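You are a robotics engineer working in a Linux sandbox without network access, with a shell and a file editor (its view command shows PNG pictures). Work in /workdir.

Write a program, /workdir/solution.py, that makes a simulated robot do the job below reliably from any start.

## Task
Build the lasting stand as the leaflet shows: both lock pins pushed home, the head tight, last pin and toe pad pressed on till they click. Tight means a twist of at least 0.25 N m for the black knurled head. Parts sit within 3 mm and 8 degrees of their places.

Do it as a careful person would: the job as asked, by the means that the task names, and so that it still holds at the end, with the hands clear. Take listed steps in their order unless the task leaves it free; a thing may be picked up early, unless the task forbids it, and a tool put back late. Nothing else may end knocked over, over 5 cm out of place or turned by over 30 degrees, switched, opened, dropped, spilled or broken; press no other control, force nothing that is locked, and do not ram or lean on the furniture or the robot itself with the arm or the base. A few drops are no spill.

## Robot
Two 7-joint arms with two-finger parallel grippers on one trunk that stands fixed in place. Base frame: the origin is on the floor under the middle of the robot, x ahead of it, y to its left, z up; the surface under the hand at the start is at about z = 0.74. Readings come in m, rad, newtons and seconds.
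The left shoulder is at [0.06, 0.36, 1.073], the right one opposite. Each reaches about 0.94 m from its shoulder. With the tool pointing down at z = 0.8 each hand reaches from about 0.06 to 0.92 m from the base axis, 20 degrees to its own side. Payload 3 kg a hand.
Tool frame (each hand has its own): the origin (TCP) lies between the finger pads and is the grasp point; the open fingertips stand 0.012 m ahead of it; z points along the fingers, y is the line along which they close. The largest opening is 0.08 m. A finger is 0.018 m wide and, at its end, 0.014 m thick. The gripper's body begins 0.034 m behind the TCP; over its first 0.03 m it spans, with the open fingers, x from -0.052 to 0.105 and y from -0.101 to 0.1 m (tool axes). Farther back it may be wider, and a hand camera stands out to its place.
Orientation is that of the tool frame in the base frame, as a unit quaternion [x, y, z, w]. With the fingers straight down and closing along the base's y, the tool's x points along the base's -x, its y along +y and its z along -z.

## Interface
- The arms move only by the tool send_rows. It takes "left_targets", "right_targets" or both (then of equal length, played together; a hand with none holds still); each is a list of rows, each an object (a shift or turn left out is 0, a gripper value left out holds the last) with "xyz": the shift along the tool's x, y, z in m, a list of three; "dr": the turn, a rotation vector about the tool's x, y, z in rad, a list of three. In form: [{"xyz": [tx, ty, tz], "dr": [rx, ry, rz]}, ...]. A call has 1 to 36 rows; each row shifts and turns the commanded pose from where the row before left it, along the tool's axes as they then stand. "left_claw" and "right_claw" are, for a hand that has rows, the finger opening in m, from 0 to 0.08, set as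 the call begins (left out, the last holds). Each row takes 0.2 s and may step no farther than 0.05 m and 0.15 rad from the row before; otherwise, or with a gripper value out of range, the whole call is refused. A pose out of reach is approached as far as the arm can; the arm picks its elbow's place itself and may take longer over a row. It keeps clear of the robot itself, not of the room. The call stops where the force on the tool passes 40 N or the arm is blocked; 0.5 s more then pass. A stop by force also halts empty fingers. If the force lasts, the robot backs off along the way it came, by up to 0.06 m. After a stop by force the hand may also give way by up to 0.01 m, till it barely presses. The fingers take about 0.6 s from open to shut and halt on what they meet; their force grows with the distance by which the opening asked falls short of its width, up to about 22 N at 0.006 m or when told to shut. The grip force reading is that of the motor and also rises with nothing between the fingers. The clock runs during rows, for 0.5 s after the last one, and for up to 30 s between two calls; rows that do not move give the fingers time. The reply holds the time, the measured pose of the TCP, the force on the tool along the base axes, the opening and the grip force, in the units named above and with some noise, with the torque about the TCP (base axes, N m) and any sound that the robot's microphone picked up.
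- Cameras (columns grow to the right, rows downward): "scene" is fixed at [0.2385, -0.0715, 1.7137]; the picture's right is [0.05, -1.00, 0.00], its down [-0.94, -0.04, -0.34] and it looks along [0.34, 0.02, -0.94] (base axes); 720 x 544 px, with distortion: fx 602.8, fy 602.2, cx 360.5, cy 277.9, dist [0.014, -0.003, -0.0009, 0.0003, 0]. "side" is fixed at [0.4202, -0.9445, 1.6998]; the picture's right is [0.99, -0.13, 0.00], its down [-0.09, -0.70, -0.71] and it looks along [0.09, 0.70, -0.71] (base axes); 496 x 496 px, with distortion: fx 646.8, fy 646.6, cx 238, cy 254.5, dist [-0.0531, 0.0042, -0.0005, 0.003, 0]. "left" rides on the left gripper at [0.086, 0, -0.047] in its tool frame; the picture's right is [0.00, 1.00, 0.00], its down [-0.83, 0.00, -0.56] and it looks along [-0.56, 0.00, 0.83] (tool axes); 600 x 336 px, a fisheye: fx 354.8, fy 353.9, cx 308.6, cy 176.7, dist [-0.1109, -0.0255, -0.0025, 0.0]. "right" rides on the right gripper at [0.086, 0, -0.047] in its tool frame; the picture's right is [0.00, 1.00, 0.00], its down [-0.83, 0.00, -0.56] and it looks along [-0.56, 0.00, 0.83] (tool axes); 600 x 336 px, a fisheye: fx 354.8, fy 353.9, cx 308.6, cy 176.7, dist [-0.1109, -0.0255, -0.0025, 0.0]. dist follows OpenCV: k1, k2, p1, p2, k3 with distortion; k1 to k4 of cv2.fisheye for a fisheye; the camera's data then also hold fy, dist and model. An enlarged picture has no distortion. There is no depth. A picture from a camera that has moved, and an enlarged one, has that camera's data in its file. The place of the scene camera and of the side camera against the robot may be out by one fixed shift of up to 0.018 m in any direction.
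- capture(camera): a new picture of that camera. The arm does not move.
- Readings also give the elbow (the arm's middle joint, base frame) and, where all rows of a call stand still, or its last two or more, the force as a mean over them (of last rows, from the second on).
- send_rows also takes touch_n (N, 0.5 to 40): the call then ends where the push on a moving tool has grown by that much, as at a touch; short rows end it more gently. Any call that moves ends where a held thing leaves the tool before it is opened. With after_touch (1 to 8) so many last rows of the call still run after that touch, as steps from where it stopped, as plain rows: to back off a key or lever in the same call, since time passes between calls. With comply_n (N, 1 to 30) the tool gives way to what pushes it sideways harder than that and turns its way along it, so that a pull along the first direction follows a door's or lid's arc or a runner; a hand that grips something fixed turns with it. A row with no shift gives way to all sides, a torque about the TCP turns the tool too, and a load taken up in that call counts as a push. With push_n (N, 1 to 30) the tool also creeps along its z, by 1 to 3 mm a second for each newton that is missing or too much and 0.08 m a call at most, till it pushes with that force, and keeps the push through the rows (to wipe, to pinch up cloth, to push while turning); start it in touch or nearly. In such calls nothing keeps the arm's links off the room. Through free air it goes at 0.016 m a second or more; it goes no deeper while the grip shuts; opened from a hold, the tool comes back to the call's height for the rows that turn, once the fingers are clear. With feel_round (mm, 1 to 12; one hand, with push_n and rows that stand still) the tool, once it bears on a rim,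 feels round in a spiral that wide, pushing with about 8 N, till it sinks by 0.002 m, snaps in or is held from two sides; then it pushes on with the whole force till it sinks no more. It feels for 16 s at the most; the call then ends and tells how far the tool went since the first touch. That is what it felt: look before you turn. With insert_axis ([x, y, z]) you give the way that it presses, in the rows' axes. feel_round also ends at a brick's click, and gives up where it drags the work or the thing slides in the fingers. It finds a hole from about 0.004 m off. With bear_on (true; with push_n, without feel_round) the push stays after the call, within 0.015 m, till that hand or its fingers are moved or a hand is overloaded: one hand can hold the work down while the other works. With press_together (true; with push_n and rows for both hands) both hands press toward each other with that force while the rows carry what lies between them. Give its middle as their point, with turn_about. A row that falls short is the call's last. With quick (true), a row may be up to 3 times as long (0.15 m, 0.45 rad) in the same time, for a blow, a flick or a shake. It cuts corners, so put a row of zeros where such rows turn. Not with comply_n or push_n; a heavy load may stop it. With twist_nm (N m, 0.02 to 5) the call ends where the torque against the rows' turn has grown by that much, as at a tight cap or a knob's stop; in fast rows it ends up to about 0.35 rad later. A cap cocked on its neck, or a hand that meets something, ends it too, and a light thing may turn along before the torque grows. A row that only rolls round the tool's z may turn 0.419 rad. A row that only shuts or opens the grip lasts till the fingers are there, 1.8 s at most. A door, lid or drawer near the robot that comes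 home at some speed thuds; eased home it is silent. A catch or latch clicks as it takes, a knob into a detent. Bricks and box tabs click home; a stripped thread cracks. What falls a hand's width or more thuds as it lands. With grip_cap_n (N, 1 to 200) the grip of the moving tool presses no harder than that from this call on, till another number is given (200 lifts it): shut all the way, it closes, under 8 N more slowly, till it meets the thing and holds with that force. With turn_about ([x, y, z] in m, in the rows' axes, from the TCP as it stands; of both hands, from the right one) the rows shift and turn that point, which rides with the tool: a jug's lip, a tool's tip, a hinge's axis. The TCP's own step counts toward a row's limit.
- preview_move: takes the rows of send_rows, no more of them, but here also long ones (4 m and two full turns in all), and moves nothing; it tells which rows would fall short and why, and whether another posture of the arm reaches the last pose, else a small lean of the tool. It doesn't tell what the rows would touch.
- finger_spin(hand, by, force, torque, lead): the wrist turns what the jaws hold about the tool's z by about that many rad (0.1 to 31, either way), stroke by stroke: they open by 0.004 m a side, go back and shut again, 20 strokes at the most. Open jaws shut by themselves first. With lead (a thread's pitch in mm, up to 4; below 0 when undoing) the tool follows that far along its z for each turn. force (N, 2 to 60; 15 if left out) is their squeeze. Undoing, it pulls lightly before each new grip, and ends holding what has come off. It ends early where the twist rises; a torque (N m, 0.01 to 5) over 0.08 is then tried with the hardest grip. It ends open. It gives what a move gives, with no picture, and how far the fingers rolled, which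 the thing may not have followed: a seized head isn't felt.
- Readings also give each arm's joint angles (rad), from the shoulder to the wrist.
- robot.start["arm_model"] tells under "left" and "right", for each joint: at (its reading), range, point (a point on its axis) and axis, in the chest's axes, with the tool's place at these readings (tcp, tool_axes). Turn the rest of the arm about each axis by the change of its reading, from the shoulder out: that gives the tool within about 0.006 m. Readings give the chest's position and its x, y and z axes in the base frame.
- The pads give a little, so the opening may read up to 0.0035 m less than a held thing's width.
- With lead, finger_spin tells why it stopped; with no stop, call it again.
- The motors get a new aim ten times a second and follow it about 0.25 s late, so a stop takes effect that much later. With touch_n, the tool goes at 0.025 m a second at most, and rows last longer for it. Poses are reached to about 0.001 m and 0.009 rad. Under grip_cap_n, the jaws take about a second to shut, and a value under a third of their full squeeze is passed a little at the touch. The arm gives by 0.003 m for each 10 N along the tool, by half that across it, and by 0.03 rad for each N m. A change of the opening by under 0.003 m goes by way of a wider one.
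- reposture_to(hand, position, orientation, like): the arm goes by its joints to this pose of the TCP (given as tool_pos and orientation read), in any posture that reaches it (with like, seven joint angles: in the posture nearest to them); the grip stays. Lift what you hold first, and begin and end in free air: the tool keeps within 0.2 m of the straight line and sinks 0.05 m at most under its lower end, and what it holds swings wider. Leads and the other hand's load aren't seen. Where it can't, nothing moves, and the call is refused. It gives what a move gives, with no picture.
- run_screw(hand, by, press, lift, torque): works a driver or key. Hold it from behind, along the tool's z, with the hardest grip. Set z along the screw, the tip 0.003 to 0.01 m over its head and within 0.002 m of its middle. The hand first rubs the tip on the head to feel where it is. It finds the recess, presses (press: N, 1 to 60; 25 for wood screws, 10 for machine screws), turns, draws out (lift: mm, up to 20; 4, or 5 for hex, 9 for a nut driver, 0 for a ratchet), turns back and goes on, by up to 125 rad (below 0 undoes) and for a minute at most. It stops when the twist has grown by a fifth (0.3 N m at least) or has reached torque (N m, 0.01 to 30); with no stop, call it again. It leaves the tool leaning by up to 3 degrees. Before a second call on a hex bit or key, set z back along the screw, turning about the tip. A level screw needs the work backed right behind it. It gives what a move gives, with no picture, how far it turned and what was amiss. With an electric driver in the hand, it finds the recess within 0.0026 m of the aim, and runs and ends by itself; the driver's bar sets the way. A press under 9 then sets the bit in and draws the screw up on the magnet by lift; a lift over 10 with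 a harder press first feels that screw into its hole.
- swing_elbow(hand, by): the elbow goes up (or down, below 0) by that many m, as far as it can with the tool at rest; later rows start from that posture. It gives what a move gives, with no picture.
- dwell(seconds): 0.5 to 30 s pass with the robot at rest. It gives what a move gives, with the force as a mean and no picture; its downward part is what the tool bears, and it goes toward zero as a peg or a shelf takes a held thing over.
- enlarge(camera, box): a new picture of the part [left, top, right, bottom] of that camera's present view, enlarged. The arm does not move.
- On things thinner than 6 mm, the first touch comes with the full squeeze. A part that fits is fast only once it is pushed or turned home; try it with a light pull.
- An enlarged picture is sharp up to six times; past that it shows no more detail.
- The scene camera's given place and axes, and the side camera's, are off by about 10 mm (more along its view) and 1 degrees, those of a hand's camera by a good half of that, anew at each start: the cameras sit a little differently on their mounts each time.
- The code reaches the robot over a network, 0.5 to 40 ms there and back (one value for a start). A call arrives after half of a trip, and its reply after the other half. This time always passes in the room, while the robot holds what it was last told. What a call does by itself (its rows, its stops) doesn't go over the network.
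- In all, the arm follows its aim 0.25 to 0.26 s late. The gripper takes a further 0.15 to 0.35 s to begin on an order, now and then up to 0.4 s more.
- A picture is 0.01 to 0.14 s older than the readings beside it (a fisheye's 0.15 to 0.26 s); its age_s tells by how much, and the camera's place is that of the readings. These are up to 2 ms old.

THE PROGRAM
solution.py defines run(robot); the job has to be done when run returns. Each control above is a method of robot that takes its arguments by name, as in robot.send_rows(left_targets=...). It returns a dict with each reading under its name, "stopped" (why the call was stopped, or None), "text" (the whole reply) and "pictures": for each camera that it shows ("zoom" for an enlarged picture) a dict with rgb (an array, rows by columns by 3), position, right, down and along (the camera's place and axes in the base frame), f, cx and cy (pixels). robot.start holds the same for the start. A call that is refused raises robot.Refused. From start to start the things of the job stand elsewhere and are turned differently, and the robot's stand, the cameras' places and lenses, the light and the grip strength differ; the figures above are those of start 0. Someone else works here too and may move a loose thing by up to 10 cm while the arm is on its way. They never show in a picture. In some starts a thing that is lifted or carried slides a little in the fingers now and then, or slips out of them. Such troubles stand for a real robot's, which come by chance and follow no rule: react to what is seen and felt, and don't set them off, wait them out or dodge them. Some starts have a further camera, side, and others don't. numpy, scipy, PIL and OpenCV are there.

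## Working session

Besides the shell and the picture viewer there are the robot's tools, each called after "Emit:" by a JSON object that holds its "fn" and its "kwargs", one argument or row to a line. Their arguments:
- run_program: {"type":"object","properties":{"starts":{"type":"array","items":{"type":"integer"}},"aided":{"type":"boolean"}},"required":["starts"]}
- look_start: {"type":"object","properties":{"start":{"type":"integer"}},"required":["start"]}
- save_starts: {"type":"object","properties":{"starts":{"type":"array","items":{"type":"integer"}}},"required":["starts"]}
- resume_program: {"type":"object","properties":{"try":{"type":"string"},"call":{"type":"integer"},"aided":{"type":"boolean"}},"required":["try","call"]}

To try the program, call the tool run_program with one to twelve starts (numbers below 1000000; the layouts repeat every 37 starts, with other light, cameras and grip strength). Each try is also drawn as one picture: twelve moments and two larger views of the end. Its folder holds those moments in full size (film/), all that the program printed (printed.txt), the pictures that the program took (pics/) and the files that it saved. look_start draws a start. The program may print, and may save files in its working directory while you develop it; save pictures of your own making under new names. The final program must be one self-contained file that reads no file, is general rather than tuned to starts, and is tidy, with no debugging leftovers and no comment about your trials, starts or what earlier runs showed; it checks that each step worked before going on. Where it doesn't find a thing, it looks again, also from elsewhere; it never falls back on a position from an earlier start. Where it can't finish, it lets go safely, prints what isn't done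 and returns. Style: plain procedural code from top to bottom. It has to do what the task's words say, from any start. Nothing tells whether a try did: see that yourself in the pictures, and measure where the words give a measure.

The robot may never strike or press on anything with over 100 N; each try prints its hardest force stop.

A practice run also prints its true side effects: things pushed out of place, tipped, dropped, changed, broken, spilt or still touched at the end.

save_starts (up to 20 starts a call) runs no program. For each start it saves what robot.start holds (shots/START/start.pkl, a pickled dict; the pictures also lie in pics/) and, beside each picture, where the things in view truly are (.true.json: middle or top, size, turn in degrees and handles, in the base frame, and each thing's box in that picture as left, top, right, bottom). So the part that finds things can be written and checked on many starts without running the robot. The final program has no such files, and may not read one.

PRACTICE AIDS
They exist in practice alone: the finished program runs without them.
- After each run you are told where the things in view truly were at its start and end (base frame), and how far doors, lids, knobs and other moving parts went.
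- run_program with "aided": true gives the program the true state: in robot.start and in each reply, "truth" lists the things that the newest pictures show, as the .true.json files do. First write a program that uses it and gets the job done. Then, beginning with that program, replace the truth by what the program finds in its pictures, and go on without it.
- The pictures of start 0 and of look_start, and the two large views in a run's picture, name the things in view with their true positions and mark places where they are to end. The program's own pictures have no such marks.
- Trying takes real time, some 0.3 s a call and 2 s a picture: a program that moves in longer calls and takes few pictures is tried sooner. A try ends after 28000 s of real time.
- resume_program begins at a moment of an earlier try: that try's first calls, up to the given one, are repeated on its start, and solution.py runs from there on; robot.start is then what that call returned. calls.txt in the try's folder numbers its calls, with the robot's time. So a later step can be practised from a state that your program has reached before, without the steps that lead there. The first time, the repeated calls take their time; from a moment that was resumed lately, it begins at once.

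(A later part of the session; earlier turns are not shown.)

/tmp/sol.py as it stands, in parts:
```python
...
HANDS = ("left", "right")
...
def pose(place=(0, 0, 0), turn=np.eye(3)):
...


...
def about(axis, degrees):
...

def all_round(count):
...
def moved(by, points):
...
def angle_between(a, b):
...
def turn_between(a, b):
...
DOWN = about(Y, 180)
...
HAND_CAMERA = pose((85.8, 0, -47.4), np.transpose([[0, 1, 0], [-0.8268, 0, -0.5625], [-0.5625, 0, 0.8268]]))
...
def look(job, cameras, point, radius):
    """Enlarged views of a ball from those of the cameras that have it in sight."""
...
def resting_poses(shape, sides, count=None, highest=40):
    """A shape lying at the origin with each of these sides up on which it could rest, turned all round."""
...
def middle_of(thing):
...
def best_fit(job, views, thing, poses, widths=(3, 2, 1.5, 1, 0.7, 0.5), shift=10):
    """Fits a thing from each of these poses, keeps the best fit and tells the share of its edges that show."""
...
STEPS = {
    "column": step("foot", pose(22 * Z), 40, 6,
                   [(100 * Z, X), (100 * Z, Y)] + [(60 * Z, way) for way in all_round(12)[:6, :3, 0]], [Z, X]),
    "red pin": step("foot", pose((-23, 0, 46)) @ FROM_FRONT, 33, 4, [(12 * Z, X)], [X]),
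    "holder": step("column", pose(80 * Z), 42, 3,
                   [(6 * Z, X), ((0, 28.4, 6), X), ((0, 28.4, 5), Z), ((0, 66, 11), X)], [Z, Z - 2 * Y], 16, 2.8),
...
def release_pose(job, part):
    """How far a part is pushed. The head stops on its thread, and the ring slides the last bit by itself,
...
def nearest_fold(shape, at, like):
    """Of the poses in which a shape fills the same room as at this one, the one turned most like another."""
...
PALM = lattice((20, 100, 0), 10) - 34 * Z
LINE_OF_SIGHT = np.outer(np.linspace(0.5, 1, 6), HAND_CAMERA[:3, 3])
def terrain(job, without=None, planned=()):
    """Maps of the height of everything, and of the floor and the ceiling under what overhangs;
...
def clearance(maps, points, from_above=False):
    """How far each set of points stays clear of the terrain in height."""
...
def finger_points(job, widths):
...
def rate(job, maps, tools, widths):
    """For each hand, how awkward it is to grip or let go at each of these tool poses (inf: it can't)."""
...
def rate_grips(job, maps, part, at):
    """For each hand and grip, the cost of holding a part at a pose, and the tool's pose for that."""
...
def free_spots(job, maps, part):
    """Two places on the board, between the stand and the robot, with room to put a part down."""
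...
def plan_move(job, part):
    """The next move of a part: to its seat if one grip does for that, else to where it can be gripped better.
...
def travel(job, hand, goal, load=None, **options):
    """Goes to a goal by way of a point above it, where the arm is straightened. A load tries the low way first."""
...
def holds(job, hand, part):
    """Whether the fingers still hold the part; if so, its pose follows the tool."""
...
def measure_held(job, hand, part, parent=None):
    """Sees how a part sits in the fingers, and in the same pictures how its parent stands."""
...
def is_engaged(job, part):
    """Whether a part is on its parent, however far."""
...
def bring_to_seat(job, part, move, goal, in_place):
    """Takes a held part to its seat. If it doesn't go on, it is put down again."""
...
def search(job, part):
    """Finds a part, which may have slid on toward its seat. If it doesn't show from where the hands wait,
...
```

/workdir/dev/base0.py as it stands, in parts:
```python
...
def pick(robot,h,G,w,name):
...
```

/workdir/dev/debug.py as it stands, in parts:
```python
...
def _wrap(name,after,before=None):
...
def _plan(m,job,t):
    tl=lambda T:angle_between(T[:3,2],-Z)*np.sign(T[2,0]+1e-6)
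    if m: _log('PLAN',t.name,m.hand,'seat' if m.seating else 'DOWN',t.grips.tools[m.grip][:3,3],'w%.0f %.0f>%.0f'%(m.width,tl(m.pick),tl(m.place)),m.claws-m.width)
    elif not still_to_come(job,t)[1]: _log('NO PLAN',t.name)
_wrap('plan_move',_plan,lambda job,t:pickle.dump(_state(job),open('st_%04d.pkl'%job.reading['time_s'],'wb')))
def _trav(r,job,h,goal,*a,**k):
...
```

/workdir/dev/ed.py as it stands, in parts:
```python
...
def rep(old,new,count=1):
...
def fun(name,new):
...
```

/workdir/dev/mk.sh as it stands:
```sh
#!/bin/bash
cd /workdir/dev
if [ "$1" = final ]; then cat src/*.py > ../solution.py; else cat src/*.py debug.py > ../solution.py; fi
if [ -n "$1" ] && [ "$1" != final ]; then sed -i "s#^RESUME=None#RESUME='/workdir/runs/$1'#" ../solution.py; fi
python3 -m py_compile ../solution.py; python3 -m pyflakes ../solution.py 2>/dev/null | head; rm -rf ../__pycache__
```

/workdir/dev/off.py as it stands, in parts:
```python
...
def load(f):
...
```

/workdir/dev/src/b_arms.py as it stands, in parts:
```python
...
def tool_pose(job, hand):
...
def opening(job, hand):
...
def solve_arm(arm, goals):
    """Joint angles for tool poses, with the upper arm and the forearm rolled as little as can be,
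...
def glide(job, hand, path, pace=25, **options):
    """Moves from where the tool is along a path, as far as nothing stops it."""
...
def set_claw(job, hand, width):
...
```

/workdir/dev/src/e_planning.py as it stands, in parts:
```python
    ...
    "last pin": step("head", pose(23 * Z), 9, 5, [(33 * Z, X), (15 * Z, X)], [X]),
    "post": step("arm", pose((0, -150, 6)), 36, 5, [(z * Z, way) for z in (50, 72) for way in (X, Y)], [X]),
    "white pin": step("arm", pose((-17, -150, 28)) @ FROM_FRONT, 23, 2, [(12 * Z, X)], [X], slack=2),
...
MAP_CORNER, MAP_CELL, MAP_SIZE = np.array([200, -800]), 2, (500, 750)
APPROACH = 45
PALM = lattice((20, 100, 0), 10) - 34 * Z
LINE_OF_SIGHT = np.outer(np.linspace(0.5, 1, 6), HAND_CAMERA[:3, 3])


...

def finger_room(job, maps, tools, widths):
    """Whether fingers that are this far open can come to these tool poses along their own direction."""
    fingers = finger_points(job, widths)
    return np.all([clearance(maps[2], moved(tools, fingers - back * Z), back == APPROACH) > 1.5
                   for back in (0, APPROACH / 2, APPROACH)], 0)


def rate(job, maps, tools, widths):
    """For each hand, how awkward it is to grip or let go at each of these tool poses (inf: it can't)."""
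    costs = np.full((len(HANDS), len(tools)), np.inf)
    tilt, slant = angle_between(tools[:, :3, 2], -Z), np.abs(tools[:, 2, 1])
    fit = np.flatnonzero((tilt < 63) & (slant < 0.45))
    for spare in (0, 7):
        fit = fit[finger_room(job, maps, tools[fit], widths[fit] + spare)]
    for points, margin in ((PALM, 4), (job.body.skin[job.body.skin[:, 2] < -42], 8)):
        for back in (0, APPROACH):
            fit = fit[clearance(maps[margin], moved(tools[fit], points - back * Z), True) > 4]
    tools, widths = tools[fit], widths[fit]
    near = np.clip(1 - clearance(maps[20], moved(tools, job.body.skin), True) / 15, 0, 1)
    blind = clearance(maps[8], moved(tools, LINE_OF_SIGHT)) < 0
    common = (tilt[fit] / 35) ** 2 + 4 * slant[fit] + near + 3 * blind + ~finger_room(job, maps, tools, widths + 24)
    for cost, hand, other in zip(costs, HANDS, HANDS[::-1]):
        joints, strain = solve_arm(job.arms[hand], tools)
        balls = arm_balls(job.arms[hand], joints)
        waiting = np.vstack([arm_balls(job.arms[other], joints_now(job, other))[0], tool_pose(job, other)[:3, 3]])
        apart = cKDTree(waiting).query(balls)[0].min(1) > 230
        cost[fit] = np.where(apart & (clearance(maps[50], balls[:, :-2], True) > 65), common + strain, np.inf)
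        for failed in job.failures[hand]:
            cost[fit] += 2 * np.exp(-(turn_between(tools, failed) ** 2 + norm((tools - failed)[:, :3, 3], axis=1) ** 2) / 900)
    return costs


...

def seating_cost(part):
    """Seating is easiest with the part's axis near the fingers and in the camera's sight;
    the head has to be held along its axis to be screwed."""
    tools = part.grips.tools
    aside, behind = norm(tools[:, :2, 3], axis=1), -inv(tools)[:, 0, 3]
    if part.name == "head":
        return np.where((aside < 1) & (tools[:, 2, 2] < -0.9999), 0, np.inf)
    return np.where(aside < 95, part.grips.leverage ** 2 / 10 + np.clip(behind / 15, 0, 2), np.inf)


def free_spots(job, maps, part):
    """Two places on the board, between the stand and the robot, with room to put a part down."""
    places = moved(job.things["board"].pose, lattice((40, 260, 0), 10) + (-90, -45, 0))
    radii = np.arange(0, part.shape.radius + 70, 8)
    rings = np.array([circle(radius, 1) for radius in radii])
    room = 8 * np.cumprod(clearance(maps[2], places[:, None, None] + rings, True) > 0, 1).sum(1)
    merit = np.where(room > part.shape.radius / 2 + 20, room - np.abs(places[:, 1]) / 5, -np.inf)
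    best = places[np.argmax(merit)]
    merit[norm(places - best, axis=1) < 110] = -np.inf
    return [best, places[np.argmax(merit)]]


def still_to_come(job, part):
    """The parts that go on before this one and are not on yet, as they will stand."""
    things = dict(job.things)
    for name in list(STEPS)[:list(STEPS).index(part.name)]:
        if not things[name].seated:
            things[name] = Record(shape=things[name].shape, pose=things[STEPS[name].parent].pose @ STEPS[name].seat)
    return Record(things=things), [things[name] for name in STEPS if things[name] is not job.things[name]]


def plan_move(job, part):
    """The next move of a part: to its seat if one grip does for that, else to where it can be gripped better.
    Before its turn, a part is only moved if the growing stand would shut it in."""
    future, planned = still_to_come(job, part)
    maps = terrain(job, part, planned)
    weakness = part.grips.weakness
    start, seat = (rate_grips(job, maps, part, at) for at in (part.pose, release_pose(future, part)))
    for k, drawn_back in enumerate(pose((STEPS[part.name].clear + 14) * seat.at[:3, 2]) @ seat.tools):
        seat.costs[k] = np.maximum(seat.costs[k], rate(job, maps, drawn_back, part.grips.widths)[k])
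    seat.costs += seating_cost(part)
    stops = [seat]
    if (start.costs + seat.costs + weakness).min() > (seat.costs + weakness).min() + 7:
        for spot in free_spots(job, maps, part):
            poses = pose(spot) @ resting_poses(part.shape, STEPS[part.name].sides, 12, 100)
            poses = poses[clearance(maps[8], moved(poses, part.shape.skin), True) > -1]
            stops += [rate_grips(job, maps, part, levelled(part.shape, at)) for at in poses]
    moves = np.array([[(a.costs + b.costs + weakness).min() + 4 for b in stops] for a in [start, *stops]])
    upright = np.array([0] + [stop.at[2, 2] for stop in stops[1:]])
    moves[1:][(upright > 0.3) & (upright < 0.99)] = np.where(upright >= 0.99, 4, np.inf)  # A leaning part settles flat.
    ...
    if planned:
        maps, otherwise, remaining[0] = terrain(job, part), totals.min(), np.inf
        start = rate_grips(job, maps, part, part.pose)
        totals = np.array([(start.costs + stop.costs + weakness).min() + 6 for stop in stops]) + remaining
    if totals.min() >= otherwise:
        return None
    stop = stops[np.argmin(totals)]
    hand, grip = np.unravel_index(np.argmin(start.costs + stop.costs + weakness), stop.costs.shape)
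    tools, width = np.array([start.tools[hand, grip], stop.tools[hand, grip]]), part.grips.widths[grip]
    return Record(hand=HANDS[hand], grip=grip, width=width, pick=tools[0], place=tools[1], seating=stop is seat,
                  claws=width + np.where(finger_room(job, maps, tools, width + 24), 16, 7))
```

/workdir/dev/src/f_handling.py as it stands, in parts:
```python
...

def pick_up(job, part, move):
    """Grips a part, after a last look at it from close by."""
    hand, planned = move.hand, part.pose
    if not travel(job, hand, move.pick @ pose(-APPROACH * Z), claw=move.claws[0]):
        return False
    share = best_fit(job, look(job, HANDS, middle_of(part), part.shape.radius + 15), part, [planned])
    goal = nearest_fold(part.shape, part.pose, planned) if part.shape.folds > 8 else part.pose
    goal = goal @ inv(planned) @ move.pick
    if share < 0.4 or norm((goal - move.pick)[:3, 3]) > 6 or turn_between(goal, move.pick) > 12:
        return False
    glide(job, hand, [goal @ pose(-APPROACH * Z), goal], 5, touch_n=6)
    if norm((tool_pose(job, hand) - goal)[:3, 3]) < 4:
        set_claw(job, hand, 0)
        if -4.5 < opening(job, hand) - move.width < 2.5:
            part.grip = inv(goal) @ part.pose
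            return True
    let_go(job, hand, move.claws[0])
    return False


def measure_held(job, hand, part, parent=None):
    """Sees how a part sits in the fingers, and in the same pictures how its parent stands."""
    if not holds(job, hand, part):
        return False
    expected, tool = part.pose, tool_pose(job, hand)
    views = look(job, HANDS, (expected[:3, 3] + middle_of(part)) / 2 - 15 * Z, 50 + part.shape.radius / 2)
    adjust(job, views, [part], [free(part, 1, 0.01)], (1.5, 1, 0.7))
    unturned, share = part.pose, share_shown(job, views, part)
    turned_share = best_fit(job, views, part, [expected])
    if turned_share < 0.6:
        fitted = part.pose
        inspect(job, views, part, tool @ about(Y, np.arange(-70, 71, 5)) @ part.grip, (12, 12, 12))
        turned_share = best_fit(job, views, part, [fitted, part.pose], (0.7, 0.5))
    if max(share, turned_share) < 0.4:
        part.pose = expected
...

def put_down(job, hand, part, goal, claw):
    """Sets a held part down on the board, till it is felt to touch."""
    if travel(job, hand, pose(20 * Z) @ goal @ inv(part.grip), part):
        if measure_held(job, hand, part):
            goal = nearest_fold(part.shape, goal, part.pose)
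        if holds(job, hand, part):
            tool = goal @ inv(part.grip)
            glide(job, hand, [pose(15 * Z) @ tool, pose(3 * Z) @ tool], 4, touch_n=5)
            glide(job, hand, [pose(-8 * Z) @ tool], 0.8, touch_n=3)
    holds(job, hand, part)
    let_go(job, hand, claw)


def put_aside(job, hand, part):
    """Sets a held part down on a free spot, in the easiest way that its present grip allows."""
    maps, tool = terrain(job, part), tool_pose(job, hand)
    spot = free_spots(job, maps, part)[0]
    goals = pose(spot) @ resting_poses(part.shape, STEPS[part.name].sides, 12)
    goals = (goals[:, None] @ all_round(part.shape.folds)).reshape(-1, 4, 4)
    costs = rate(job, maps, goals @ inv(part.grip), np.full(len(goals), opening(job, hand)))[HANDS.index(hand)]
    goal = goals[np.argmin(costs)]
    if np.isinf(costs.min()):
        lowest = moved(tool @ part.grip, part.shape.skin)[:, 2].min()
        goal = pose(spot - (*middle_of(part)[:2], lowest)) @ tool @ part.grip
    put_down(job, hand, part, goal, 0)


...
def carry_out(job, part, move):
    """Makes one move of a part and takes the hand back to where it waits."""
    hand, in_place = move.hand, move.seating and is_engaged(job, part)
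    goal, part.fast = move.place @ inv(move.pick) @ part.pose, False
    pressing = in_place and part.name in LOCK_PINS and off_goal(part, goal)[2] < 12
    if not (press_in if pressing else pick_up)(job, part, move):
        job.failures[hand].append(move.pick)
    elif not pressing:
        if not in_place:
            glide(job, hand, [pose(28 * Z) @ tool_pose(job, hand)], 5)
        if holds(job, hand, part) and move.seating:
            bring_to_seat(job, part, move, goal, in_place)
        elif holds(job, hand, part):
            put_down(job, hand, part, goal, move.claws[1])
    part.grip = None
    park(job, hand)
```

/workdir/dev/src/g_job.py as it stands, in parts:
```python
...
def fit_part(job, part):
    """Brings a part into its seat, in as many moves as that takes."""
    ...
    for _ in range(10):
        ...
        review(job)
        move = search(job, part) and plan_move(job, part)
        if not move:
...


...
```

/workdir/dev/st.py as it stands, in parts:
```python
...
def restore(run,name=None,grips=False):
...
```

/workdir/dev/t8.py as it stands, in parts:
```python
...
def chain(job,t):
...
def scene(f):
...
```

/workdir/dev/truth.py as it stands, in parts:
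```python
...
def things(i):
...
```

```bash
cd /workdir/dev; export OMP_NUM_THREADS=1 OPENBLAS_NUM_THREADS=1
cat > t11.py <<'E'
from t8 import *
def cases(k):
    last=None
    for f,n,s in pickle.load(open('bad%s.pkl'%k,'rb')):
        if f!=last: d,job=scene(f); last=f
        for m,(p,se) in s.items(): job.things[m].pose,job.things[m].seated=p,se
        yield d,job,job.things[n]
def ok(job,maps,tools,widths,slantmax=.45,above=True,m=8):
    tilt, slant = angle_between(tools[:, :3, 2], -Z), np.abs(tools[:, 2, 1])
    fit = np.flatnonzero((tilt < 75) & (slant < slantmax))
    for spare in (0, 7):
        for back in (0,22,45): fit=fit[clearance(maps[2],moved(tools[fit],finger_points(job,widths[fit]+spare)-back*Z),above and back==45)>1.5]
    for points, margin in ((PALM, 4), (job.body.skin[job.body.skin[:, 2] < -42], m)):
        for back in (0, 45) if above else (0,20,45,70,100,140):
            fit = fit[clearance(maps[margin], moved(tools[fit], points - back * Z), above) > 4]
    return int(any(np.isfinite(solve_arm(job.arms[h],tools[fit])[1]).any() for h in HANDS)) if len(fit) else 0
if __name__=='__main__':
  STEPS['post'].grips=[(z*Z,w) for z in (6,20,35,50,72,89) for w in (X,Y)]; STEPS['last pin'].grips+=[(45*Z,X)]
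  T=[]
  for d,job,t in cases(sys.argv[1]):
    maps=terrain(job,t); tools=((t.pose@all_round(t.shape.folds))[:,None]@t.grips.tools).reshape(-1,4,4); w=np.tile(t.grips.widths,t.shape.folds)
    r=[ok(job,maps,tools,w),ok(job,maps,tools,w,.75),ok(job,maps,tools,w,.75,False),ok(job,maps,tools,w,.75,False,4)]
    sk=moved(t.pose,t.shape.skin); P=sk[np.unique((sk[:,:2]/12).round(),axis=0,return_index=True)[1]]; P[:,2]=sk[:,2].min()+7
    O=(all_round(12)[:,None,None]@about(X,[-25,0,25])[:,None]@about(Y,[-60,-40,-20,0,12,25])@DOWN@pose(-12*Z)).reshape(-1,4,4)
    tl=(pose(P)[:,None]@O).reshape(-1,4,4); r+=[ok(job,maps,tl,np.zeros(len(tl))),ok(job,maps,tl,np.zeros(len(tl)),.75,False,4)]
    T.append((t.name,r))
  print()
  for n in STEPS:
    a=[r for m,r in T if m==n]
    if a: print(n,len(a),np.sum(a,0))
E
(timeout 560 python3 t11.py 0 > /tmp/t80.txt 2>&1 &) ; timeout 560 python3 t11.py 1 > /tmp/t81.txt 2>&1; sleep 10; tail -n +2 /tmp/t80.txt /tmp/t81.txt | grep .
```

```text
==> /tmp/t80.txt <==
column 3 [0 0 0 0 3 3]
red pin 1 [0 0 0 0 1 1]
ring 6 [0 0 2 3 3 3]
arm 1 [0 0 0 1 1 1]
head 3 [0 0 0 0 0 0]
last pin 23 [ 1  1  3  6  5 17]
post 19 [ 9  9 18 19 18 19]
white pin 5 [0 0 3 3 1 4]
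pad 4 [0 0 4 4 2 4]
==> /tmp/t81.txt <==
red pin 1 [0 0 0 0 1 1]
ring 6 [0 0 0 2 3 4]
arm 3 [0 0 0 0 3 3]
head 3 [0 1 1 2 2 3]
last pin 20 [ 0  0  2  4 11 16]
post 14 [ 9  9 12 12 13 14]
white pin 3 [0 0 1 1 3 3]
pad 3 [0 0 3 3 3 3]
```

```bash
cd /workdir/dev; export OMP_NUM_THREADS=1 OPENBLAS_NUM_THREADS=1
python3 - <<'E'
from ed import *
rep('APPROACH = 45\n','APPROACH, DEEP_APPROACH = 45, 150\n')
rep('for z in (50, 72) for way','for z in (28, 50, 72) for way')
fun('finger_room','''
def way_is_free(maps, tools, points, gap, approach):
    """Whether points of the tool can come to these poses along the tool's own direction.
    Only a deep approach may pass under anything."""
    return np.all([clearance(maps, moved(tools, points - back * Z), approach in (back, APPROACH)) > gap
                   for back in np.linspace(0, approach, approach // 20 + 1)], 0)


def finger_room(job, maps, tools, widths, approach=APPROACH + 1):
    return way_is_free(maps[2], tools, finger_points(job, widths), 1.5, approach)
''')
E
grep -n "def rate(" -A14 src/e_planning.py | head -5
```

```text
179:def rate(job, maps, tools, widths):
180-    """For each hand, how awkward it is to grip or let go at each of these tool poses (inf: it can't)."""
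181-    costs = np.full((len(HANDS), len(tools)), np.inf)
182-    tilt, slant = angle_between(tools[:, :3, 2], -Z), np.abs(tools[:, 2, 1])
183-    fit = np.flatnonzero((tilt < 63) & (slant < 0.45))
```

```bash
cd /workdir/dev; export OMP_NUM_THREADS=1 OPENBLAS_NUM_THREADS=1
python3 - <<'E'
from ed import *
fun('way_is_free','''
def way_is_free(maps, tools, points, gap, approach, under):
    """Whether points of the tool can come to these poses along the tool's own direction, under things or not."""
    return np.all([clearance(maps, moved(tools, points - back * Z), back == approach or not under) > gap
                   for back in np.linspace(0, approach, approach // 20 + under)], 0)
''')
fun('finger_room','''
def finger_room(job, maps, tools, widths, approach=APPROACH):
    return way_is_free(maps[2], tools, finger_points(job, widths), 1.5, approach, True)
''')
rep('''def rate(job, maps, tools, widths):''','''def rate(job, maps, tools, widths, approach=APPROACH):''')
rep('''    fit = np.flatnonzero((tilt < 63) & (slant < 0.45))
    for spare in (0, 7):
        fit = fit[finger_room(job, maps, tools[fit], widths[fit] + spare)]
    for points, margin in ((PALM, 4), (job.body.skin[job.body.skin[:, 2] < -42], 8)):
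        for back in (0, APPROACH):
            fit = fit[clearance(maps[margin], moved(tools[fit], points - back * Z), True) > 4]
''','''    deep = approach > APPROACH
    fit = np.flatnonzero((tilt < (73 if deep else 63)) & (slant < 0.45))
    for spare in (0, 7):
        fit = fit[finger_room(job, maps, tools[fit], widths[fit] + spare, approach)]
    for points, margin in ((PALM, 4), (job.body.skin[job.body.skin[:, 2] < -42], 4 if deep else 8)):
        fit = fit[way_is_free(maps[margin], tools[fit], points, 4, approach, deep)]
''')
rep('''def seating_cost(part):''','''def pinches(part):
    """Tool poses, and widths, in which the fingertips would close on any piece of a part as it lies."""
    points = moved(part.pose, part.shape.skin)
    cells = np.unique((points - middle_of(part) + 8)[:, :2] // 16, axis=0, return_inverse=True)[1].ravel()
    spots = np.array([[*points[cells == k, :2].mean(0), points[:, 2].min() + 3] for k in range(cells.max() + 1)])
    tilts = np.r_[-70:-30:5, -30:30:6]
    leans = about(Y, tilts) @ DOWN @ pose(np.outer(np.clip(tilts, -9, 9), -X) - 12 * Z)
    tools = (pose(spots)[:, None, None] @ all_round(24)[:, None] @ leans).reshape(-1, 4, 4)
    x, y, z = np.float32(moved(inv(tools), points)).T
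    near = (np.abs(x) < 11) & (z < 13)
    low, high = np.where(near, y, 99).min(0), np.where(near, y, -99).max(0)
    good = np.any((np.abs(x) < 7) & (z < 10), 0) & (high - low < 64) & (z.min(0) > -28)
    return tools[good] @ pose(np.outer(low + high, Y)[good] / 2), (high - low)[good]


def seating_cost(part):''')
E
cat > t12.py <<'E'
from t11 import *
T=[]
for d,job,t in cases(sys.argv[1]):
    maps=terrain(job,t); t0=time.time()
    if np.isfinite(rate_grips(job,maps,t,t.pose).costs.min()): T.append((t.name,'R')); continue
    tools,w=pinches(t); c=rate(job,maps,tools,w,DEEP_APPROACH)+w/10+norm(tools[:,:3,3]-middle_of(t),axis=1)/10
    h,i=np.unravel_index(np.argmin(c),c.shape)
    T.append((t.name,'%s%s'%(int(d['S'][0]),(middle_of(t)-d['S']).round()[:2].astype(int)) if np.isinf(c.min()) else 'w%.0f/%.0f'%(w[i],angle_between(tools[i,:3,2],-Z)*np.sign(tools[i,2,0]))))
print('%.1f'%(time.time()-t0))
for n in STEPS: print(n,*[r for m,r in T if m==n])
E
(timeout 560 python3 t12.py 0 > /tmp/t80.txt 2>&1 &) ; timeout 560 python3 t12.py 1 > /tmp/t81.txt 2>&1; sleep 10; cat /tmp/t80.txt /tmp/t81.txt | grep .
```

```text
column 4914 1.4; red pin 1103 0.1; holder 4375 0.9; ring 1124 0.1; arm 3742 1.5; head 1397 0.1; last pin 1525 0.2; post 6110 0.5; white pin 1272 0.1; pad 2989 0.2; 0.3
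column w52/-0 w64/-0 w37/-0
red pin w36/-0
holder
ring 725[-2 90] 625[-7 91] w39/6 625[-20 110] 625[-12 122] 725[55 62]
arm w34/-0
head 775[ 123 -314] 775[ 154 -300] 775[  92 -148]
last pin 775[  63 -156] 775[  30 -178] 775[  41 -200] 725[  36 -185] 725[  69 -113] 725[  59 -133] w20/-0 725[ 71 -88] 625[  28 -164] w28/-0 w23/-0 625[  24 -186] w9/-6 725[  24 -171] 725[  88 -109] w37/-0 625[  32 -205] 625[  52 -162] w31/-0 w23/-0 725[  56 -133] 725[  35 -184] w46/-0
post 775[  33 -171] w55/-0 R w17/-0 725[  49 -197] w52/-0 725[  19 -170] 725[  48 -181] 625[  17 -173] 625[  35 -159] 625[  14 -163] w9/-6 w18/-6 w18/-6 725[  44 -189] R w49/-0 725[  65 -168] w52/-0
white pin 725[ -19 -181] w25/-6 725[  -7 -164] 625[ -20 -169] 625[ -22 -169]
pad 625[  36 -169] w14/-6 725[ -21 -167] 725[   7 -183]
column 4914 1.3; red pin 1103 0.1; holder 4375 0.9; ring 1124 0.1; arm 3742 1.5; head 1397 0.1; last pin 1525 0.1; post 6110 0.5; white pin 1272 0.1; pad 2989 0.2; 0.2
column
red pin w28/-0
holder
ring 675[ 0 97] 575[-45  77] 575[-28 101] 625[41 92] 625[26 90] 625[ 44 100]
arm 725[107   5] 725[106   0] w24/-0
head w34/-0 w43/-0 625[  36 -188]
last pin w18/-0 675[  77 -147] 675[  50 -112] 575[  55 -177] 575[  14 -187] 775[  35 -153] 775[  83 -149] w16/-0 775[ 106 -322] 725[  16 -178] w15/-0 725[  56 -154] 725[  75 -182] 625[  53 -110] 625[  20 -177] 625[ -19 -170] 625[  51 -144] 625[   2 -170] 625[  31 -182] w13/-0
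post 675[ -25 -182] 675[ 103 -275] 675[  19 -191] 575[  35 -170] w45/-0 575[   7 -173] R 775[  44 -157] R 725[ -11 -166] R R R w15/-0
white pin w28/-0 725[  31 -176] w31/-0
pad 575[ -58 -140] w29/-0 w32/-0
```

```bash
cd /workdir/dev; export OMP_NUM_THREADS=1 OPENBLAS_NUM_THREADS=1
python3 - <<'E'
from ed import *
rep('tilts = np.r_[-70:-30:5, -30:30:6]','tilts = np.arange(-30, 71, 5)')
rep('np.clip(tilts, -9, 9), -X)','np.clip(tilts, -9, 9), X)')
E
(timeout 560 python3 t12.py 0 > /tmp/t80.txt 2>&1 &) ; timeout 560 python3 t12.py 1 > /tmp/t81.txt 2>&1; sleep 10; tail -n +2 /tmp/t80.txt /tmp/t81.txt | grep .
```

```text
==> /tmp/t80.txt <==
column w52/-0 w33/40 w48/-20
red pin w15/5
holder
ring 725[-2 90] 625[-7 91] w26/10 w40/-25 w40/15 w40/-25
arm w34/-0
head 775[ 123 -314] 775[ 154 -300] 775[  92 -148]
last pin 775[  63 -156] 775[  30 -178] 775[  41 -200] w38/-5 725[  69 -113] w30/25 w21/-15 725[ 71 -88] 625[  28 -164] w22/-5 w14/10 w15/30 725[   5 -184] w45/-20 725[  88 -109] w25/-10 w28/-5 w12/-20 w15/5 w22/-20 725[  56 -133] w43/-20 w41/-15
post w15/-25 w18/-20 R w17/-20 w40/-15 w24/-15 w19/-30 w15/-25 w26/-30 w22/-15 w15/-20 w34/35 w15/-15 w26/-25 w43/-15 R w19/-10 w25/-20 w24/-10
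white pin w22/-20 w24/15 w33/-30 w23/-25 w22/-30
pad w34/-20 w32/-20 w34/-25 w30/-20
==> /tmp/t81.txt <==
column
red pin w28/-5
holder
ring 675[ 0 97] w40/-20 w40/-25 w40/-25 625[26 90] w40/30
arm w41/-25 w49/-30 w24/-0
head w38/-15 w33/-15 w38/-10
last pin w18/-0 w24/-15 w31/-5 w21/25 w14/-15 775[  35 -153] 775[  83 -149] w16/-0 w31/-20 w23/-30 w15/-0 w23/-10 w25/-5 w21/-30 w46/-20 w14/-20 w13/-20 w22/-25 w21/-15 w24/-10
post w15/-30 w41/10 w21/-20 w22/-20 w15/-25 w27/-30 R 775[  44 -157] R w18/-20 R R R w26/-25
white pin w24/5 w22/-20 w31/-0
pad w22/-20 w30/-20 w23/5
```

```bash
cd /workdir/dev; export OMP_NUM_THREADS=1 OPENBLAS_NUM_THREADS=1
python3 - <<'E'
from ed import *
rep('''    tools, width = np.array([start.tools[hand, grip], stop.tools[hand, grip]]), part.grips.widths[grip]
    return Record(hand=HANDS[hand], grip=grip, width=width, pick=tools[0], place=tools[1], seating=stop is seat,
                  claws=width + np.where(finger_room(job, maps, tools, width + 24), 16, 7))
''','''    tools = np.array([start.tools[hand, grip], stop.tools[hand, grip]])
    return make_move(job, maps, HANDS[hand], tools, part.grips.widths[grip], stop is seat, APPROACH)


def plan_rescue(job, part):
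    """A move that takes a shut-in part, held anyhow by the fingertips, to a free spot."""
    maps, (tools, widths) = terrain(job, part), pinches(part)
    costs = rate(job, maps, tools, widths, DEEP_APPROACH)
    costs += (widths + norm(tools[:, :3, 3] - middle_of(part), axis=1)) / 10
    hand, grip = np.unravel_index(np.argmin(costs), costs.shape)
    shifts = shifts_aside(job, maps, part)
    place_costs = rate(job, maps, shifts @ tools[grip], np.full(len(shifts), widths[grip]))[hand]
    if is_engaged(job, part) or np.isinf(costs.min() + place_costs.min()):
        return None
    tools = np.array([pose(), shifts[np.argmin(place_costs)]]) @ tools[grip]
    return make_move(job, maps, HANDS[hand], tools, widths[grip], False, DEEP_APPROACH)
''')
rep('''def still_to_come(job, part):''','''def shifts_aside(job, maps, part):
    """Ways to bring a part down on a free spot without tilting it."""
    under = np.r_[middle_of(part)[:2], moved(part.pose, part.shape.skin)[:, 2].min()]
    return (pose(free_spots(job, maps, part))[:, None] @ all_round(12) @ pose(-under)).reshape(-1, 4, 4)


def make_move(job, maps, hand, tools, width, seating, approach):
    """A move from one tool pose to another; the fingers open wider at either if there is room to spare."""
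    return Record(hand=hand, width=width, pick=tools[0], place=tools[1], seating=seating, approach=approach,
                  claws=width + np.where(finger_room(job, maps, tools, width + 24, approach), 16, 7))


def still_to_come(job, part):''')
fun('let_go','''
def let_go(job, hand, claw, way_back=APPROACH):
    set_claw(job, hand, max(claw, opening(job, hand) + 7))
    glide(job, hand, [tool_pose(job, hand) @ pose(-way_back * Z)], 8)
''')
fun('pick_up','''
def pick_up(job, part, move):
    """Grips a part, after a last look at it from close by."""
    hand, planned, back = move.hand, part.pose, pose(-move.approach * Z)
    if not travel(job, hand, move.pick @ back, claw=move.claws[0]):
        return False
    share = best_fit(job, look(job, HANDS, middle_of(part), part.shape.radius + 15), part, [planned])
    goal = nearest_fold(part.shape, part.pose, planned) if part.shape.folds > 8 else part.pose
    goal = goal @ inv(planned) @ move.pick
    if share < 0.4 or norm((goal - move.pick)[:3, 3]) > 6 or turn_between(goal, move.pick) > 12:
        return False
    glide(job, hand, [goal @ back, goal], 5, touch_n=6)
    if norm((tool_pose(job, hand) - goal)[:3, 3]) < 4:
        set_claw(job, hand, 0)
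        least = move.width - 4.5 if move.approach == APPROACH else 3
        if least < opening(job, hand) < move.width + 2.5:
            part.grip = inv(goal) @ part.pose
            return True
        set_claw(job, hand, move.claws[0])
    glide(job, hand, [goal @ back], 8)
    return False


def lift(job, move):
    """Lifts a gripped part; after a deep approach it goes back the way the hand came, and lets go if it snags."""
    tool = tool_pose(job, move.hand)
    if move.approach == APPROACH:
        glide(job, move.hand, [pose(28 * Z) @ tool], 5)
    elif glide(job, move.hand, [tool @ pose(-move.approach * Z)], 4, touch_n=10)["stopped"]:
        set_claw(job, move.hand, move.claws[0])
        glide(job, move.hand, [tool @ pose(-move.approach * Z)], 8)
        return False
    return True
''')
fun('put_down','''
def put_down(job, hand, part, goal, claw):
    """Sets a held part down on the board, till it is felt to touch.
    If it has turned in the fingers, the hand makes up for that where it has the room."""
    tool = goal @ inv(part.grip)
    if travel(job, hand, pose(20 * Z) @ tool, part):
        if measure_held(job, hand, part):
            better = nearest_fold(part.shape, goal, part.pose) @ inv(part.grip)
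            if np.isfinite(rate_held(job, hand, part, pose([5 * Z]) @ better)[0]):
                tool = better
        if holds(job, hand, part):
            glide(job, hand, [pose(15 * Z) @ tool, pose(3 * Z) @ tool], 4, touch_n=5)
            glide(job, hand, [pose(-8 * Z) @ tool], 0.8, touch_n=3)
    holds(job, hand, part)
    let_go(job, hand, claw)
''')
fun('put_aside','''
def put_aside(job, hand, part):
    """Sets a held part down on a free spot, in the easiest way that its present grip allows."""
    maps = terrain(job, part)
    resting = pose(free_spots(job, maps, part)[0]) @ resting_poses(part.shape, STEPS[part.name].sides, 12)
    resting = (resting[:, None] @ all_round(part.shape.folds)).reshape(-1, 4, 4)
    for goals in (resting, shifts_aside(job, maps, part) @ part.pose):
        costs = rate_held(job, hand, part, goals @ inv(part.grip))
        if np.isfinite(costs.min()):
            break
    put_down(job, hand, part, goals[np.argmin(costs)], 0)
''')
rep('''def put_down(job, hand, part, goal, claw):''','''def rate_held(job, hand, part, tools):
    return rate(job, terrain(job, part), tools, np.full(len(tools), opening(job, hand)))[HANDS.index(hand)]


def put_down(job, hand, part, goal, claw):''')
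rep('''    elif not pressing:
        if not in_place:
            glide(job, hand, [pose(28 * Z) @ tool_pose(job, hand)], 5)
        if holds(job, hand, part) and move.seating:
            bring_to_seat(job, part, move, goal, in_place)
        elif holds(job, hand, part):
            put_down''','''    elif not pressing and (in_place or lift(job, move)) and holds(job, hand, part):
        if move.seating:
            bring_to_seat(job, part, move, goal, in_place)
        else:
            put_down''')
rep('move = search(job, part) and plan_move(job, part)','move = search(job, part) and (plan_move(job, part) or plan_rescue(job, part))')
rep("t.grips.tools[m.grip][:3,3]","(inv(t.pose)@m.pick)[:3,3]")
rep("_wrap('plan_move',_plan,","_wrap('plan_rescue',_plan)\n_wrap('plan_move',_plan,")
E
./mk.sh; cat > /tmp/a.py <<'E'
import sys; sys.path.insert(0,'/workdir/dev')
from st import *
job=restore('029_start121','st_1025.pkl',['pad']); t=job.things['pad']; print(plan_move(job,t),plan_rescue(job,t))
E
python3 /tmp/a.py; (timeout 500 python3 t8.py 0 > /tmp/t80.txt 2>&1 &) ; timeout 500 python3 t8.py 1 > /tmp/t81.txt 2>&1; sleep 5; cat /tmp/t80.txt /tmp/t81.txt | sed 's/^column.*; //'
```

```text
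None namespace(hand='right', width=np.float32(33.836163), pick=array([[   0.93,   -0.26,   -0.25,  732.31],
       [  -0.25,   -0.97,    0.07, -106.93],
       [  -0.26,    0.  ,   -0.97,  770.94],
       [   0.  ,    0.  ,    0.  ,    1.  ]]), place=array([[ -0.93,  -0.26,   0.25, 589.63],
       [ -0.25,   0.97,   0.07,  -1.44],
       [ -0.26,   0.  ,  -0.97, 771.02],
       [  0.  ,   0.  ,   0.  ,   1.  ]]), seating=False, approach=150, claws=array([49.84, 49.84]))
Traceback (most recent call last):
  File "/workdir/dev/t8.py", line 34, in <module>
    print(d['id'],d['S'][:2].round(),early(job),' | '.join(chain(job,job.things[n]) for n in STEPS),'%.0f'%(time.time()-t0),flush=True)
                                     ~~~~~^^^^^
  File "/workdir/dev/t8.py", line 29, in early
    if m: o+='EARLY %s %s '%(n,desc(job,m,t)); t.pose=m.place@inv(m.pick)@t.pose
                               ~~~~^^^^^^^^^
  File "/workdir/dev/t8.py", line 4, in desc
    g=t.grips.tools[m.grip]; tl=lambda T:angle_between(T[:3,2],-Z)*np.sign(T[2,0]+1e-6)
                    ^^^^^^
AttributeError: 'types.SimpleNamespace' object has no attribute 'grip'
Traceback (most recent call last):
  File "/workdir/dev/t8.py", line 34, in <module>
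    print(d['id'],d['S'][:2].round(),early(job),' | '.join(chain(job,job.things[n]) for n in STEPS),'%.0f'%(time.time()-t0),flush=True)
                                                ~~~~~~~~~~^^^^^^^^^^^^^^^^^^^^^^^^^^^^^^^^^^^^^^^^^
  File "/workdir/dev/t8.py", line 34, in <genexpr>
    print(d['id'],d['S'][:2].round(),early(job),' | '.join(chain(job,job.things[n]) for n in STEPS),'%.0f'%(time.time()-t0),flush=True)
                                                           ~~~~~^^^^^^^^^^^^^^^^^^^
  File "/workdir/dev/t8.py", line 11, in chain
    o.append(desc(job,m,t)); t.pose=m.place@inv(m.pick)@t.pose
             ~~~~^^^^^^^^^
  File "/workdir/dev/t8.py", line 4, in desc
    g=t.grips.tools[m.grip]; tl=lambda T:angle_between(T[:3,2],-Z)*np.sign(T[2,0]+1e-6)
                    ^^^^^^
AttributeError: 'types.SimpleNamespace' object has no attribute 'grip'
```

```bash
cd /workdir/dev; export OMP_NUM_THREADS=1 OPENBLAS_NUM_THREADS=1
sed -i 's/g=t.grips.tools\[m.grip\]; //' t8.py
python3 - <<'E'
from ed import *
fun('rate_held','')
fun('shifts_aside','''
def poses_aside(job, maps, part):
    """Poses on the free spots to which a part can be brought without tilting it."""
    under = np.r_[middle_of(part)[:2], moved(part.pose, part.shape.skin)[:, 2].min()]
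    return (pose(free_spots(job, maps, part))[:, None] @ all_round(12) @ pose(-under) @ part.pose).reshape(-1, 4, 4)


def rate_placing(job, maps, hand, part, grip, width, goals):
    """How awkward it is to put a part that is held so down at each of these poses."""
    costs = rate(job, maps, goals @ inv(grip), np.full(len(goals), width))[HANDS.index(hand)]
    return np.where(clearance(maps[4], moved(goals, part.shape.skin), True) > -1, costs, np.inf)
''')
fun('plan_rescue','''
def plan_rescue(job, part):
    """A move that takes a shut-in part, held anyhow by the fingertips, to a free spot."""
    maps, (tools, widths) = terrain(job, part), pinches(part)
    costs = rate(job, maps, tools, widths, DEEP_APPROACH)
    costs += (widths + norm(tools[:, :3, 3] - middle_of(part), axis=1)) / 10
    if is_engaged(job, part) or not np.isfinite(costs).any():
        return None
    side, best = np.unravel_index(np.argmin(costs), costs.shape)
    hand, grip, goals = HANDS[side], inv(tools[best]) @ part.pose, poses_aside(job, maps, part)
    costs = rate_placing(job, maps, hand, part, grip, widths[best], goals)
    tools = np.array([part.pose, goals[np.argmin(costs)]]) @ inv(grip)
    return make_move(job, maps, hand, tools, widths[best], False, DEEP_APPROACH) if costs.min() < np.inf else None
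''')
fun('put_down','''
def put_down(job, hand, part, goal, claw):
    """Sets a held part down on the board, till it is felt to touch.
    If it has turned in the fingers, the hand makes up for that where it has the room."""
    tool = goal @ inv(part.grip)
    if travel(job, hand, pose(20 * Z) @ tool, part):
        if measure_held(job, hand, part):
            goal = nearest_fold(part.shape, goal, part.pose)
            just_above = pose([5 * Z]) @ goal
            if rate_placing(job, terrain(job, part), hand, part, part.grip, opening(job, hand), just_above) < np.inf:
                tool = goal @ inv(part.grip)
        if holds(job, hand, part):
            glide(job, hand, [pose(15 * Z) @ tool, pose(3 * Z) @ tool], 4, touch_n=5)
            glide(job, hand, [pose(-8 * Z) @ tool], 0.8, touch_n=3)
    holds(job, hand, part)
    let_go(job, hand, claw)
''')
fun('put_aside','''
def put_aside(job, hand, part):
    """Sets a held part down on a free spot, in the easiest way that its present grip allows."""
    maps = terrain(job, part)
    resting = pose(free_spots(job, maps, part)[0]) @ resting_poses(part.shape, STEPS[part.name].sides, 12)
    for goals in (resting[:, None] @ all_round(part.shape.folds)).reshape(-1, 4, 4), poses_aside(job, maps, part):
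        costs = rate_placing(job, maps, hand, part, part.grip, opening(job, hand), goals)
        if costs.min() < np.inf:
            break
    put_down(job, hand, part, goals[np.argmin(costs)], 0)
''')
E
./mk.sh; python3 /tmp/a.py | cut -c1-100 | head -3; (timeout 500 python3 t8.py 0 > /tmp/t80.txt 2>&1 &) ; timeout 500 python3 t8.py 1 > /tmp/t81.txt 2>&1; sleep 5; cat /tmp/t80.txt /tmp/t81.txt | sed 's/^column.*; //'
```

```text
None namespace(hand='right', width=np.float32(33.836163), pick=array([[   0.93,   -0.26,   -0.25,  7
       [  -0.25,   -0.97,    0.07, -106.93],
       [  -0.26,   -0.  ,   -0.97,  770.94],
34 [775. 115.] EARLY ring l w40 -7>-5  colu l w18 -1>0 | red  l w22 -30>-30 | hold l w24 -6>-5 | ring l w40 0>0 | arm l w22 5>5 | head r w37 30>30 + r w37 55>-35 + l w37 0>0 | last r w10 -25>-25 | post r w14 -20>-20 | whit l w22 45>45 | pad r w30 10>10 31
10 [725. 115.]  colu l w18 -1>0 | red  l w22 -30>-30 | hold l w24 -5>-5 | ring l w40 1>0 | arm l w22 10>10 | head r w37 54>-40 + l w37 0>0 | last r w10 -15>-15 | post r w14 0>-0 | whit r w22 15>15 | pad r w30 0>-0 34
18 [625.  65.]  colu r w18 -0>-0 | red  l w22 -30>-30 | hold l w56 22>25 | ring l w40 -1>0 | arm l w22 30>30 | head r w37 55>-35 + l w37 0>0 | last r w10 1>0 | post r w14 -0>-0 | whit l w22 40>40 | pad r w30 10>-10 38
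26 [725.  15.] EARLY head r w37 19>50  colu l w18 0>0 | red  l w22 -30>-30 | hold l w56 10>10 | ring l w40 10>10 | arm l w22 26>0 | head l w37 0>0 | last r w10 -5>-5 | post r w14 0>-0 | whit r w22 15>15 | pad r w30 -10>-10 35
31 [625. 115.]  colu l w18 -0>0 | red  r w22 -3>0 + r w22 -35>-35 | hold r w40 40>40 | ring l w40 -0>0 | arm l w22 26>5 | head l w36 2>0 | last r w10 0>0 | post r w14 -0>-0 | whit l w22 40>40 | pad r w56 -4>5 23
35 [675. 165.]  colu l w18 -0>-0 | red  r w22 -30>-30 | hold l w24 -6>-5 | ring l w40 -11>-10 | arm l w22 -14>-15 | head r w37 15>15 + r w37 -35>55 + l w37 0>0 | last r w10 -10>-10 | post r w14 0>-0 | whit r w22 15>15 | pad r w30 -0>-0 32
12 [575. 115.]  colu l w18 -0>-0 | red  l w22 -30>-30 | hold l w40 28>40 | ring l w40 -30>-30 | arm l w22 30>30 | head r w37 1>0 | last r w10 0>0 | post l w14 0>-0 | whit l w22 30>30 | pad l w56 -1>0 21
22 [775.  65.] EARLY ring l w40 1>0  colu l w18 0>0 | red  l w22 -30>-30 | hold l w24 5>5 | ring l w40 -5>-5 | arm l w22 15>15 | head r w37 54>-35 + l w37 0>0 | last r w10 -20>-20 | post r w14 -5>-5 | whit l w22 40>40 | pad r w30 -5>-5 34
27 [725. -35.]  colu r w18 0>-0 | red  l w22 -30>-30 | hold l w24 -5>-5 | ring r w40 2>-0 | arm r w34 15>15 + l w22 -5>-5 | head r w37 29>0 | last r w10 0>0 | post r w14 -0>-0 | whit r w22 15>15 | pad r w30 0>-0 34
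5 [625. -35.]  colu l w18 -0>0 | red  l w22 -30>-30 | hold l w24 -5>-5 | ring l w40 1>0 | arm l w22 16>-5 | head r w37 -1>-0 | last r w10 1>-0 | post r w14 0>-0 | whit l w22 40>40 | pad r w30 14>-10 20
9 [625.  65.]  colu r w18 -0>-0 | red  l w22 -25>-25 | hold l w56 10>10 | ring l w40 0>0 | arm r w22 20>20 | head r w37 24>0 | last r w10 -0>0 | post r w14 0>-0 | whit l w22 40>40 | pad r w30 -18>-20 35
```

```bash
cd /workdir/dev; export OMP_NUM_THREADS=1 OPENBLAS_NUM_THREADS=1
python3 - <<'E'
from ed import *
rep('LINE_OF_SIGHT = np.outer(np.linspace(0.5, 1, 6), HAND_CAMERA[:3, 3])\n','')
rep('''    blind = clearance(maps[8], moved(tools, LINE_OF_SIGHT)) < 0
''','')
rep(' + 3 * blind','')
rep('''    start, seat = (rate_grips(job, maps, part, at) for at in (part.pose, release_pose(future, part)))
    for k, drawn_back in enumerate(pose((STEPS[part.name].clear + 14) * seat.at[:3, 2]) @ seat.tools):
        seat.costs[k] = np.maximum(seat.costs[k], rate(job, maps, drawn_back, part.grips.widths)[k])
    seat.costs += seating_cost(part)
''','''    start, seat = rate_grips(job, maps, part, part.pose), rate_seating(job, maps, part, release_pose(future, part))
''')
rep('''def free_spots(job, maps, part):''','''def rate_seating(job, maps, part, at):
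    """As rate_grips, at a seat: the hand has to get there along the part's axis, with the part in its camera's view."""
    seat, step = rate_grips(job, maps, part, at), STEPS[part.name]
    drawn_back, lined_up = pose(np.outer((step.clear + 14, step.depth + 3), at[:3, 2]))
    for k, tools in enumerate(seat.tools):
        sight = moved(lined_up, np.linspace(moved(tools, HAND_CAMERA[:3, 3]), at[:3, 3], 12, axis=1)[:, :7])
        seat.costs[k] = np.maximum(seat.costs[k], rate(job, maps, drawn_back @ tools, part.grips.widths)[k])
        seat.costs[k] += seating_cost(part) + 6 * (clearance(maps[8], sight) < 0)
    return seat


def free_spots(job, maps, part):''')
E
./mk.sh; (timeout 500 python3 t8.py 0 > /tmp/t80.txt 2>&1 &) ; timeout 500 python3 t8.py 1 > /tmp/t81.txt 2>&1; sleep 5; cat /tmp/t80.txt /tmp/t81.txt | sed 's/^column.*; //' | cut -d'|' -f2,3,5,9
```

```text
 red  l w22 -30>-30 | hold l w24 6>5 | arm l w22 5>5 | whit l w22 30>30 
 red  l w22 -30>-30 | hold l w24 5>5 | arm l w22 10>10 | whit r w22 30>30 
 red  l w22 -30>-30 | hold r w56 16>-5 + r w24 5>5 | arm l w22 30>30 | whit l w22 35>35 
 red  l w22 -30>-30 | hold l w56 0>0 + r w24 5>5 | arm l w22 26>0 | whit r w22 25>25 
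 red  r w22 -3>0 + r w22 -35>-35 | hold r w24 5>5 | arm l w22 26>5 | whit l w22 35>35 
 red  l w22 -25>-25 | hold l w24 -5>-5 | arm l w34 -30>60 + l w22 5>5 | whit r w22 15>15 
 red  r w22 -30>-30 | hold l w24 6>5 | arm l w22 -13>-10 | whit r w22 30>30 
 red  l w22 -30>-30 | hold r w24 20>5 | arm l w22 30>30 | whit l w22 30>30 
 red  l w22 -30>-30 | hold l w24 5>5 | arm l w22 15>15 | whit r w22 30>30 
 red  l w22 -30>-30 | hold l w24 -5>-5 | arm r w34 15>15 + l w22 -10>-10 | whit r w22 25>25 
 red  l w22 -30>-30 | hold r w24 5>5 | arm l w22 -17>-10 | whit l w22 40>40 
 red  l w22 -25>-25 | hold l w56 0>0 + r w24 5>5 | arm r w22 20>20 | whit l w22 40>40 
```

```bash
cd /workdir/dev; export OMP_NUM_THREADS=1 OPENBLAS_NUM_THREADS=1
python3 - <<'E'
from ed import *
rep('seating_cost(part) + 6 * (clearance','seating_cost(part) + 9 * (clearance')
E
./mk.sh; cat > /tmp/a.py <<'E'
import sys; sys.path.insert(0,'/workdir/dev')
from st import *
from t8 import chain
for r,s in (('029_start117','st_0903.pkl'),('029_start133','st_0797.pkl'),('029_start121','st_0869.pkl'),('029_start116','st_0721.pkl')):
    job=restore(r,s,['white pin']); t=job.things['white pin']; m=plan_move(job,t); print((inv(t.pose)@m.pick)[:3,3],solve_arm(job.arms[m.hand],np.array([m.pick,m.pick@pose(-45*Z)])),chain(job,t))
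for r in ('116','117','121','123','133'):
    o=[]
    for f in sorted(glob.glob('/workdir/runs/029_start%s/truth_*.pkl'%r)):
        T=pickle.load(open(f,'rb')); T={NAMES.get(x['name']):x for x in T}
        if 'head' in T and 'column' in T and T['head'].get('centre',[0,0,0])[2]>.9: k=[k for k in T['head'] if 'turn' in k or 'yaw' in k][0]; o.append(round((T['head'][k]-T['column'][k])%360,1))
    print(r,o)
E
python3 /tmp/a.py
```

```text
[ 5.29 -0.   20.83] (array([[ 0.85,  0.7 , -0.38,  2.3 ,  0.15, -0.28, -2.69],
       [ 0.96,  0.58, -0.46,  2.42,  0.17, -0.25, -2.7 ]]), array([1.52, 1.36])) whit r w22 30>30
[-0.   -7.79 16.5 ] (array([[ 0.36,  0.69, -0.14,  2.25,  0.07, -0.32, -2.91],
       [ 0.4 ,  0.55, -0.16,  2.37,  0.08, -0.29, -2.93]]), array([1.7 , 1.59])) whit r w22 30>30
[ 7.79  0.   16.5 ] (array([[ 0.53,  0.65, -0.18,  2.36,  0.11, -0.37, -2.82],
       [ 0.59,  0.51, -0.22,  2.48,  0.14, -0.34, -2.84]]), array([1.95, 1.8 ])) whit r w22 30>30
[-0.    6.89 17.79] (array([[ 1.32,  1.33, -0.44,  0.89, -0.34,  0.76, -1.67],
       [ 1.41,  1.19, -0.46,  1.08, -0.36,  0.74, -1.64]]), array([1.86, 0.42])) whit l w22 40>40
116 [34.0, 34.0, 34.0, 34.0, 34.0, 34.0, 34.0, 34.0, 34.0, 34.0, 34.0]
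117 [73.0, 73.0, 73.0, 73.0, 74.0, 74.0, 73.0, 73.0, 73.0, 73.0, 73.0]
121 [189.0, 189.0, 189.0, 189.0, 189.0, 189.0, 189.0, 189.0, 189.0]
123 [79.0, 79.0, 80.0, 80.0, 79.0, 79.0, 79.0, 79.0, 79.0, 79.0, 79.0]
133 [292.0, 292.0, 292.0, 292.0, 292.0, 292.0, 292.0, 292.0, 292.0, 292.0, 292.0]
```

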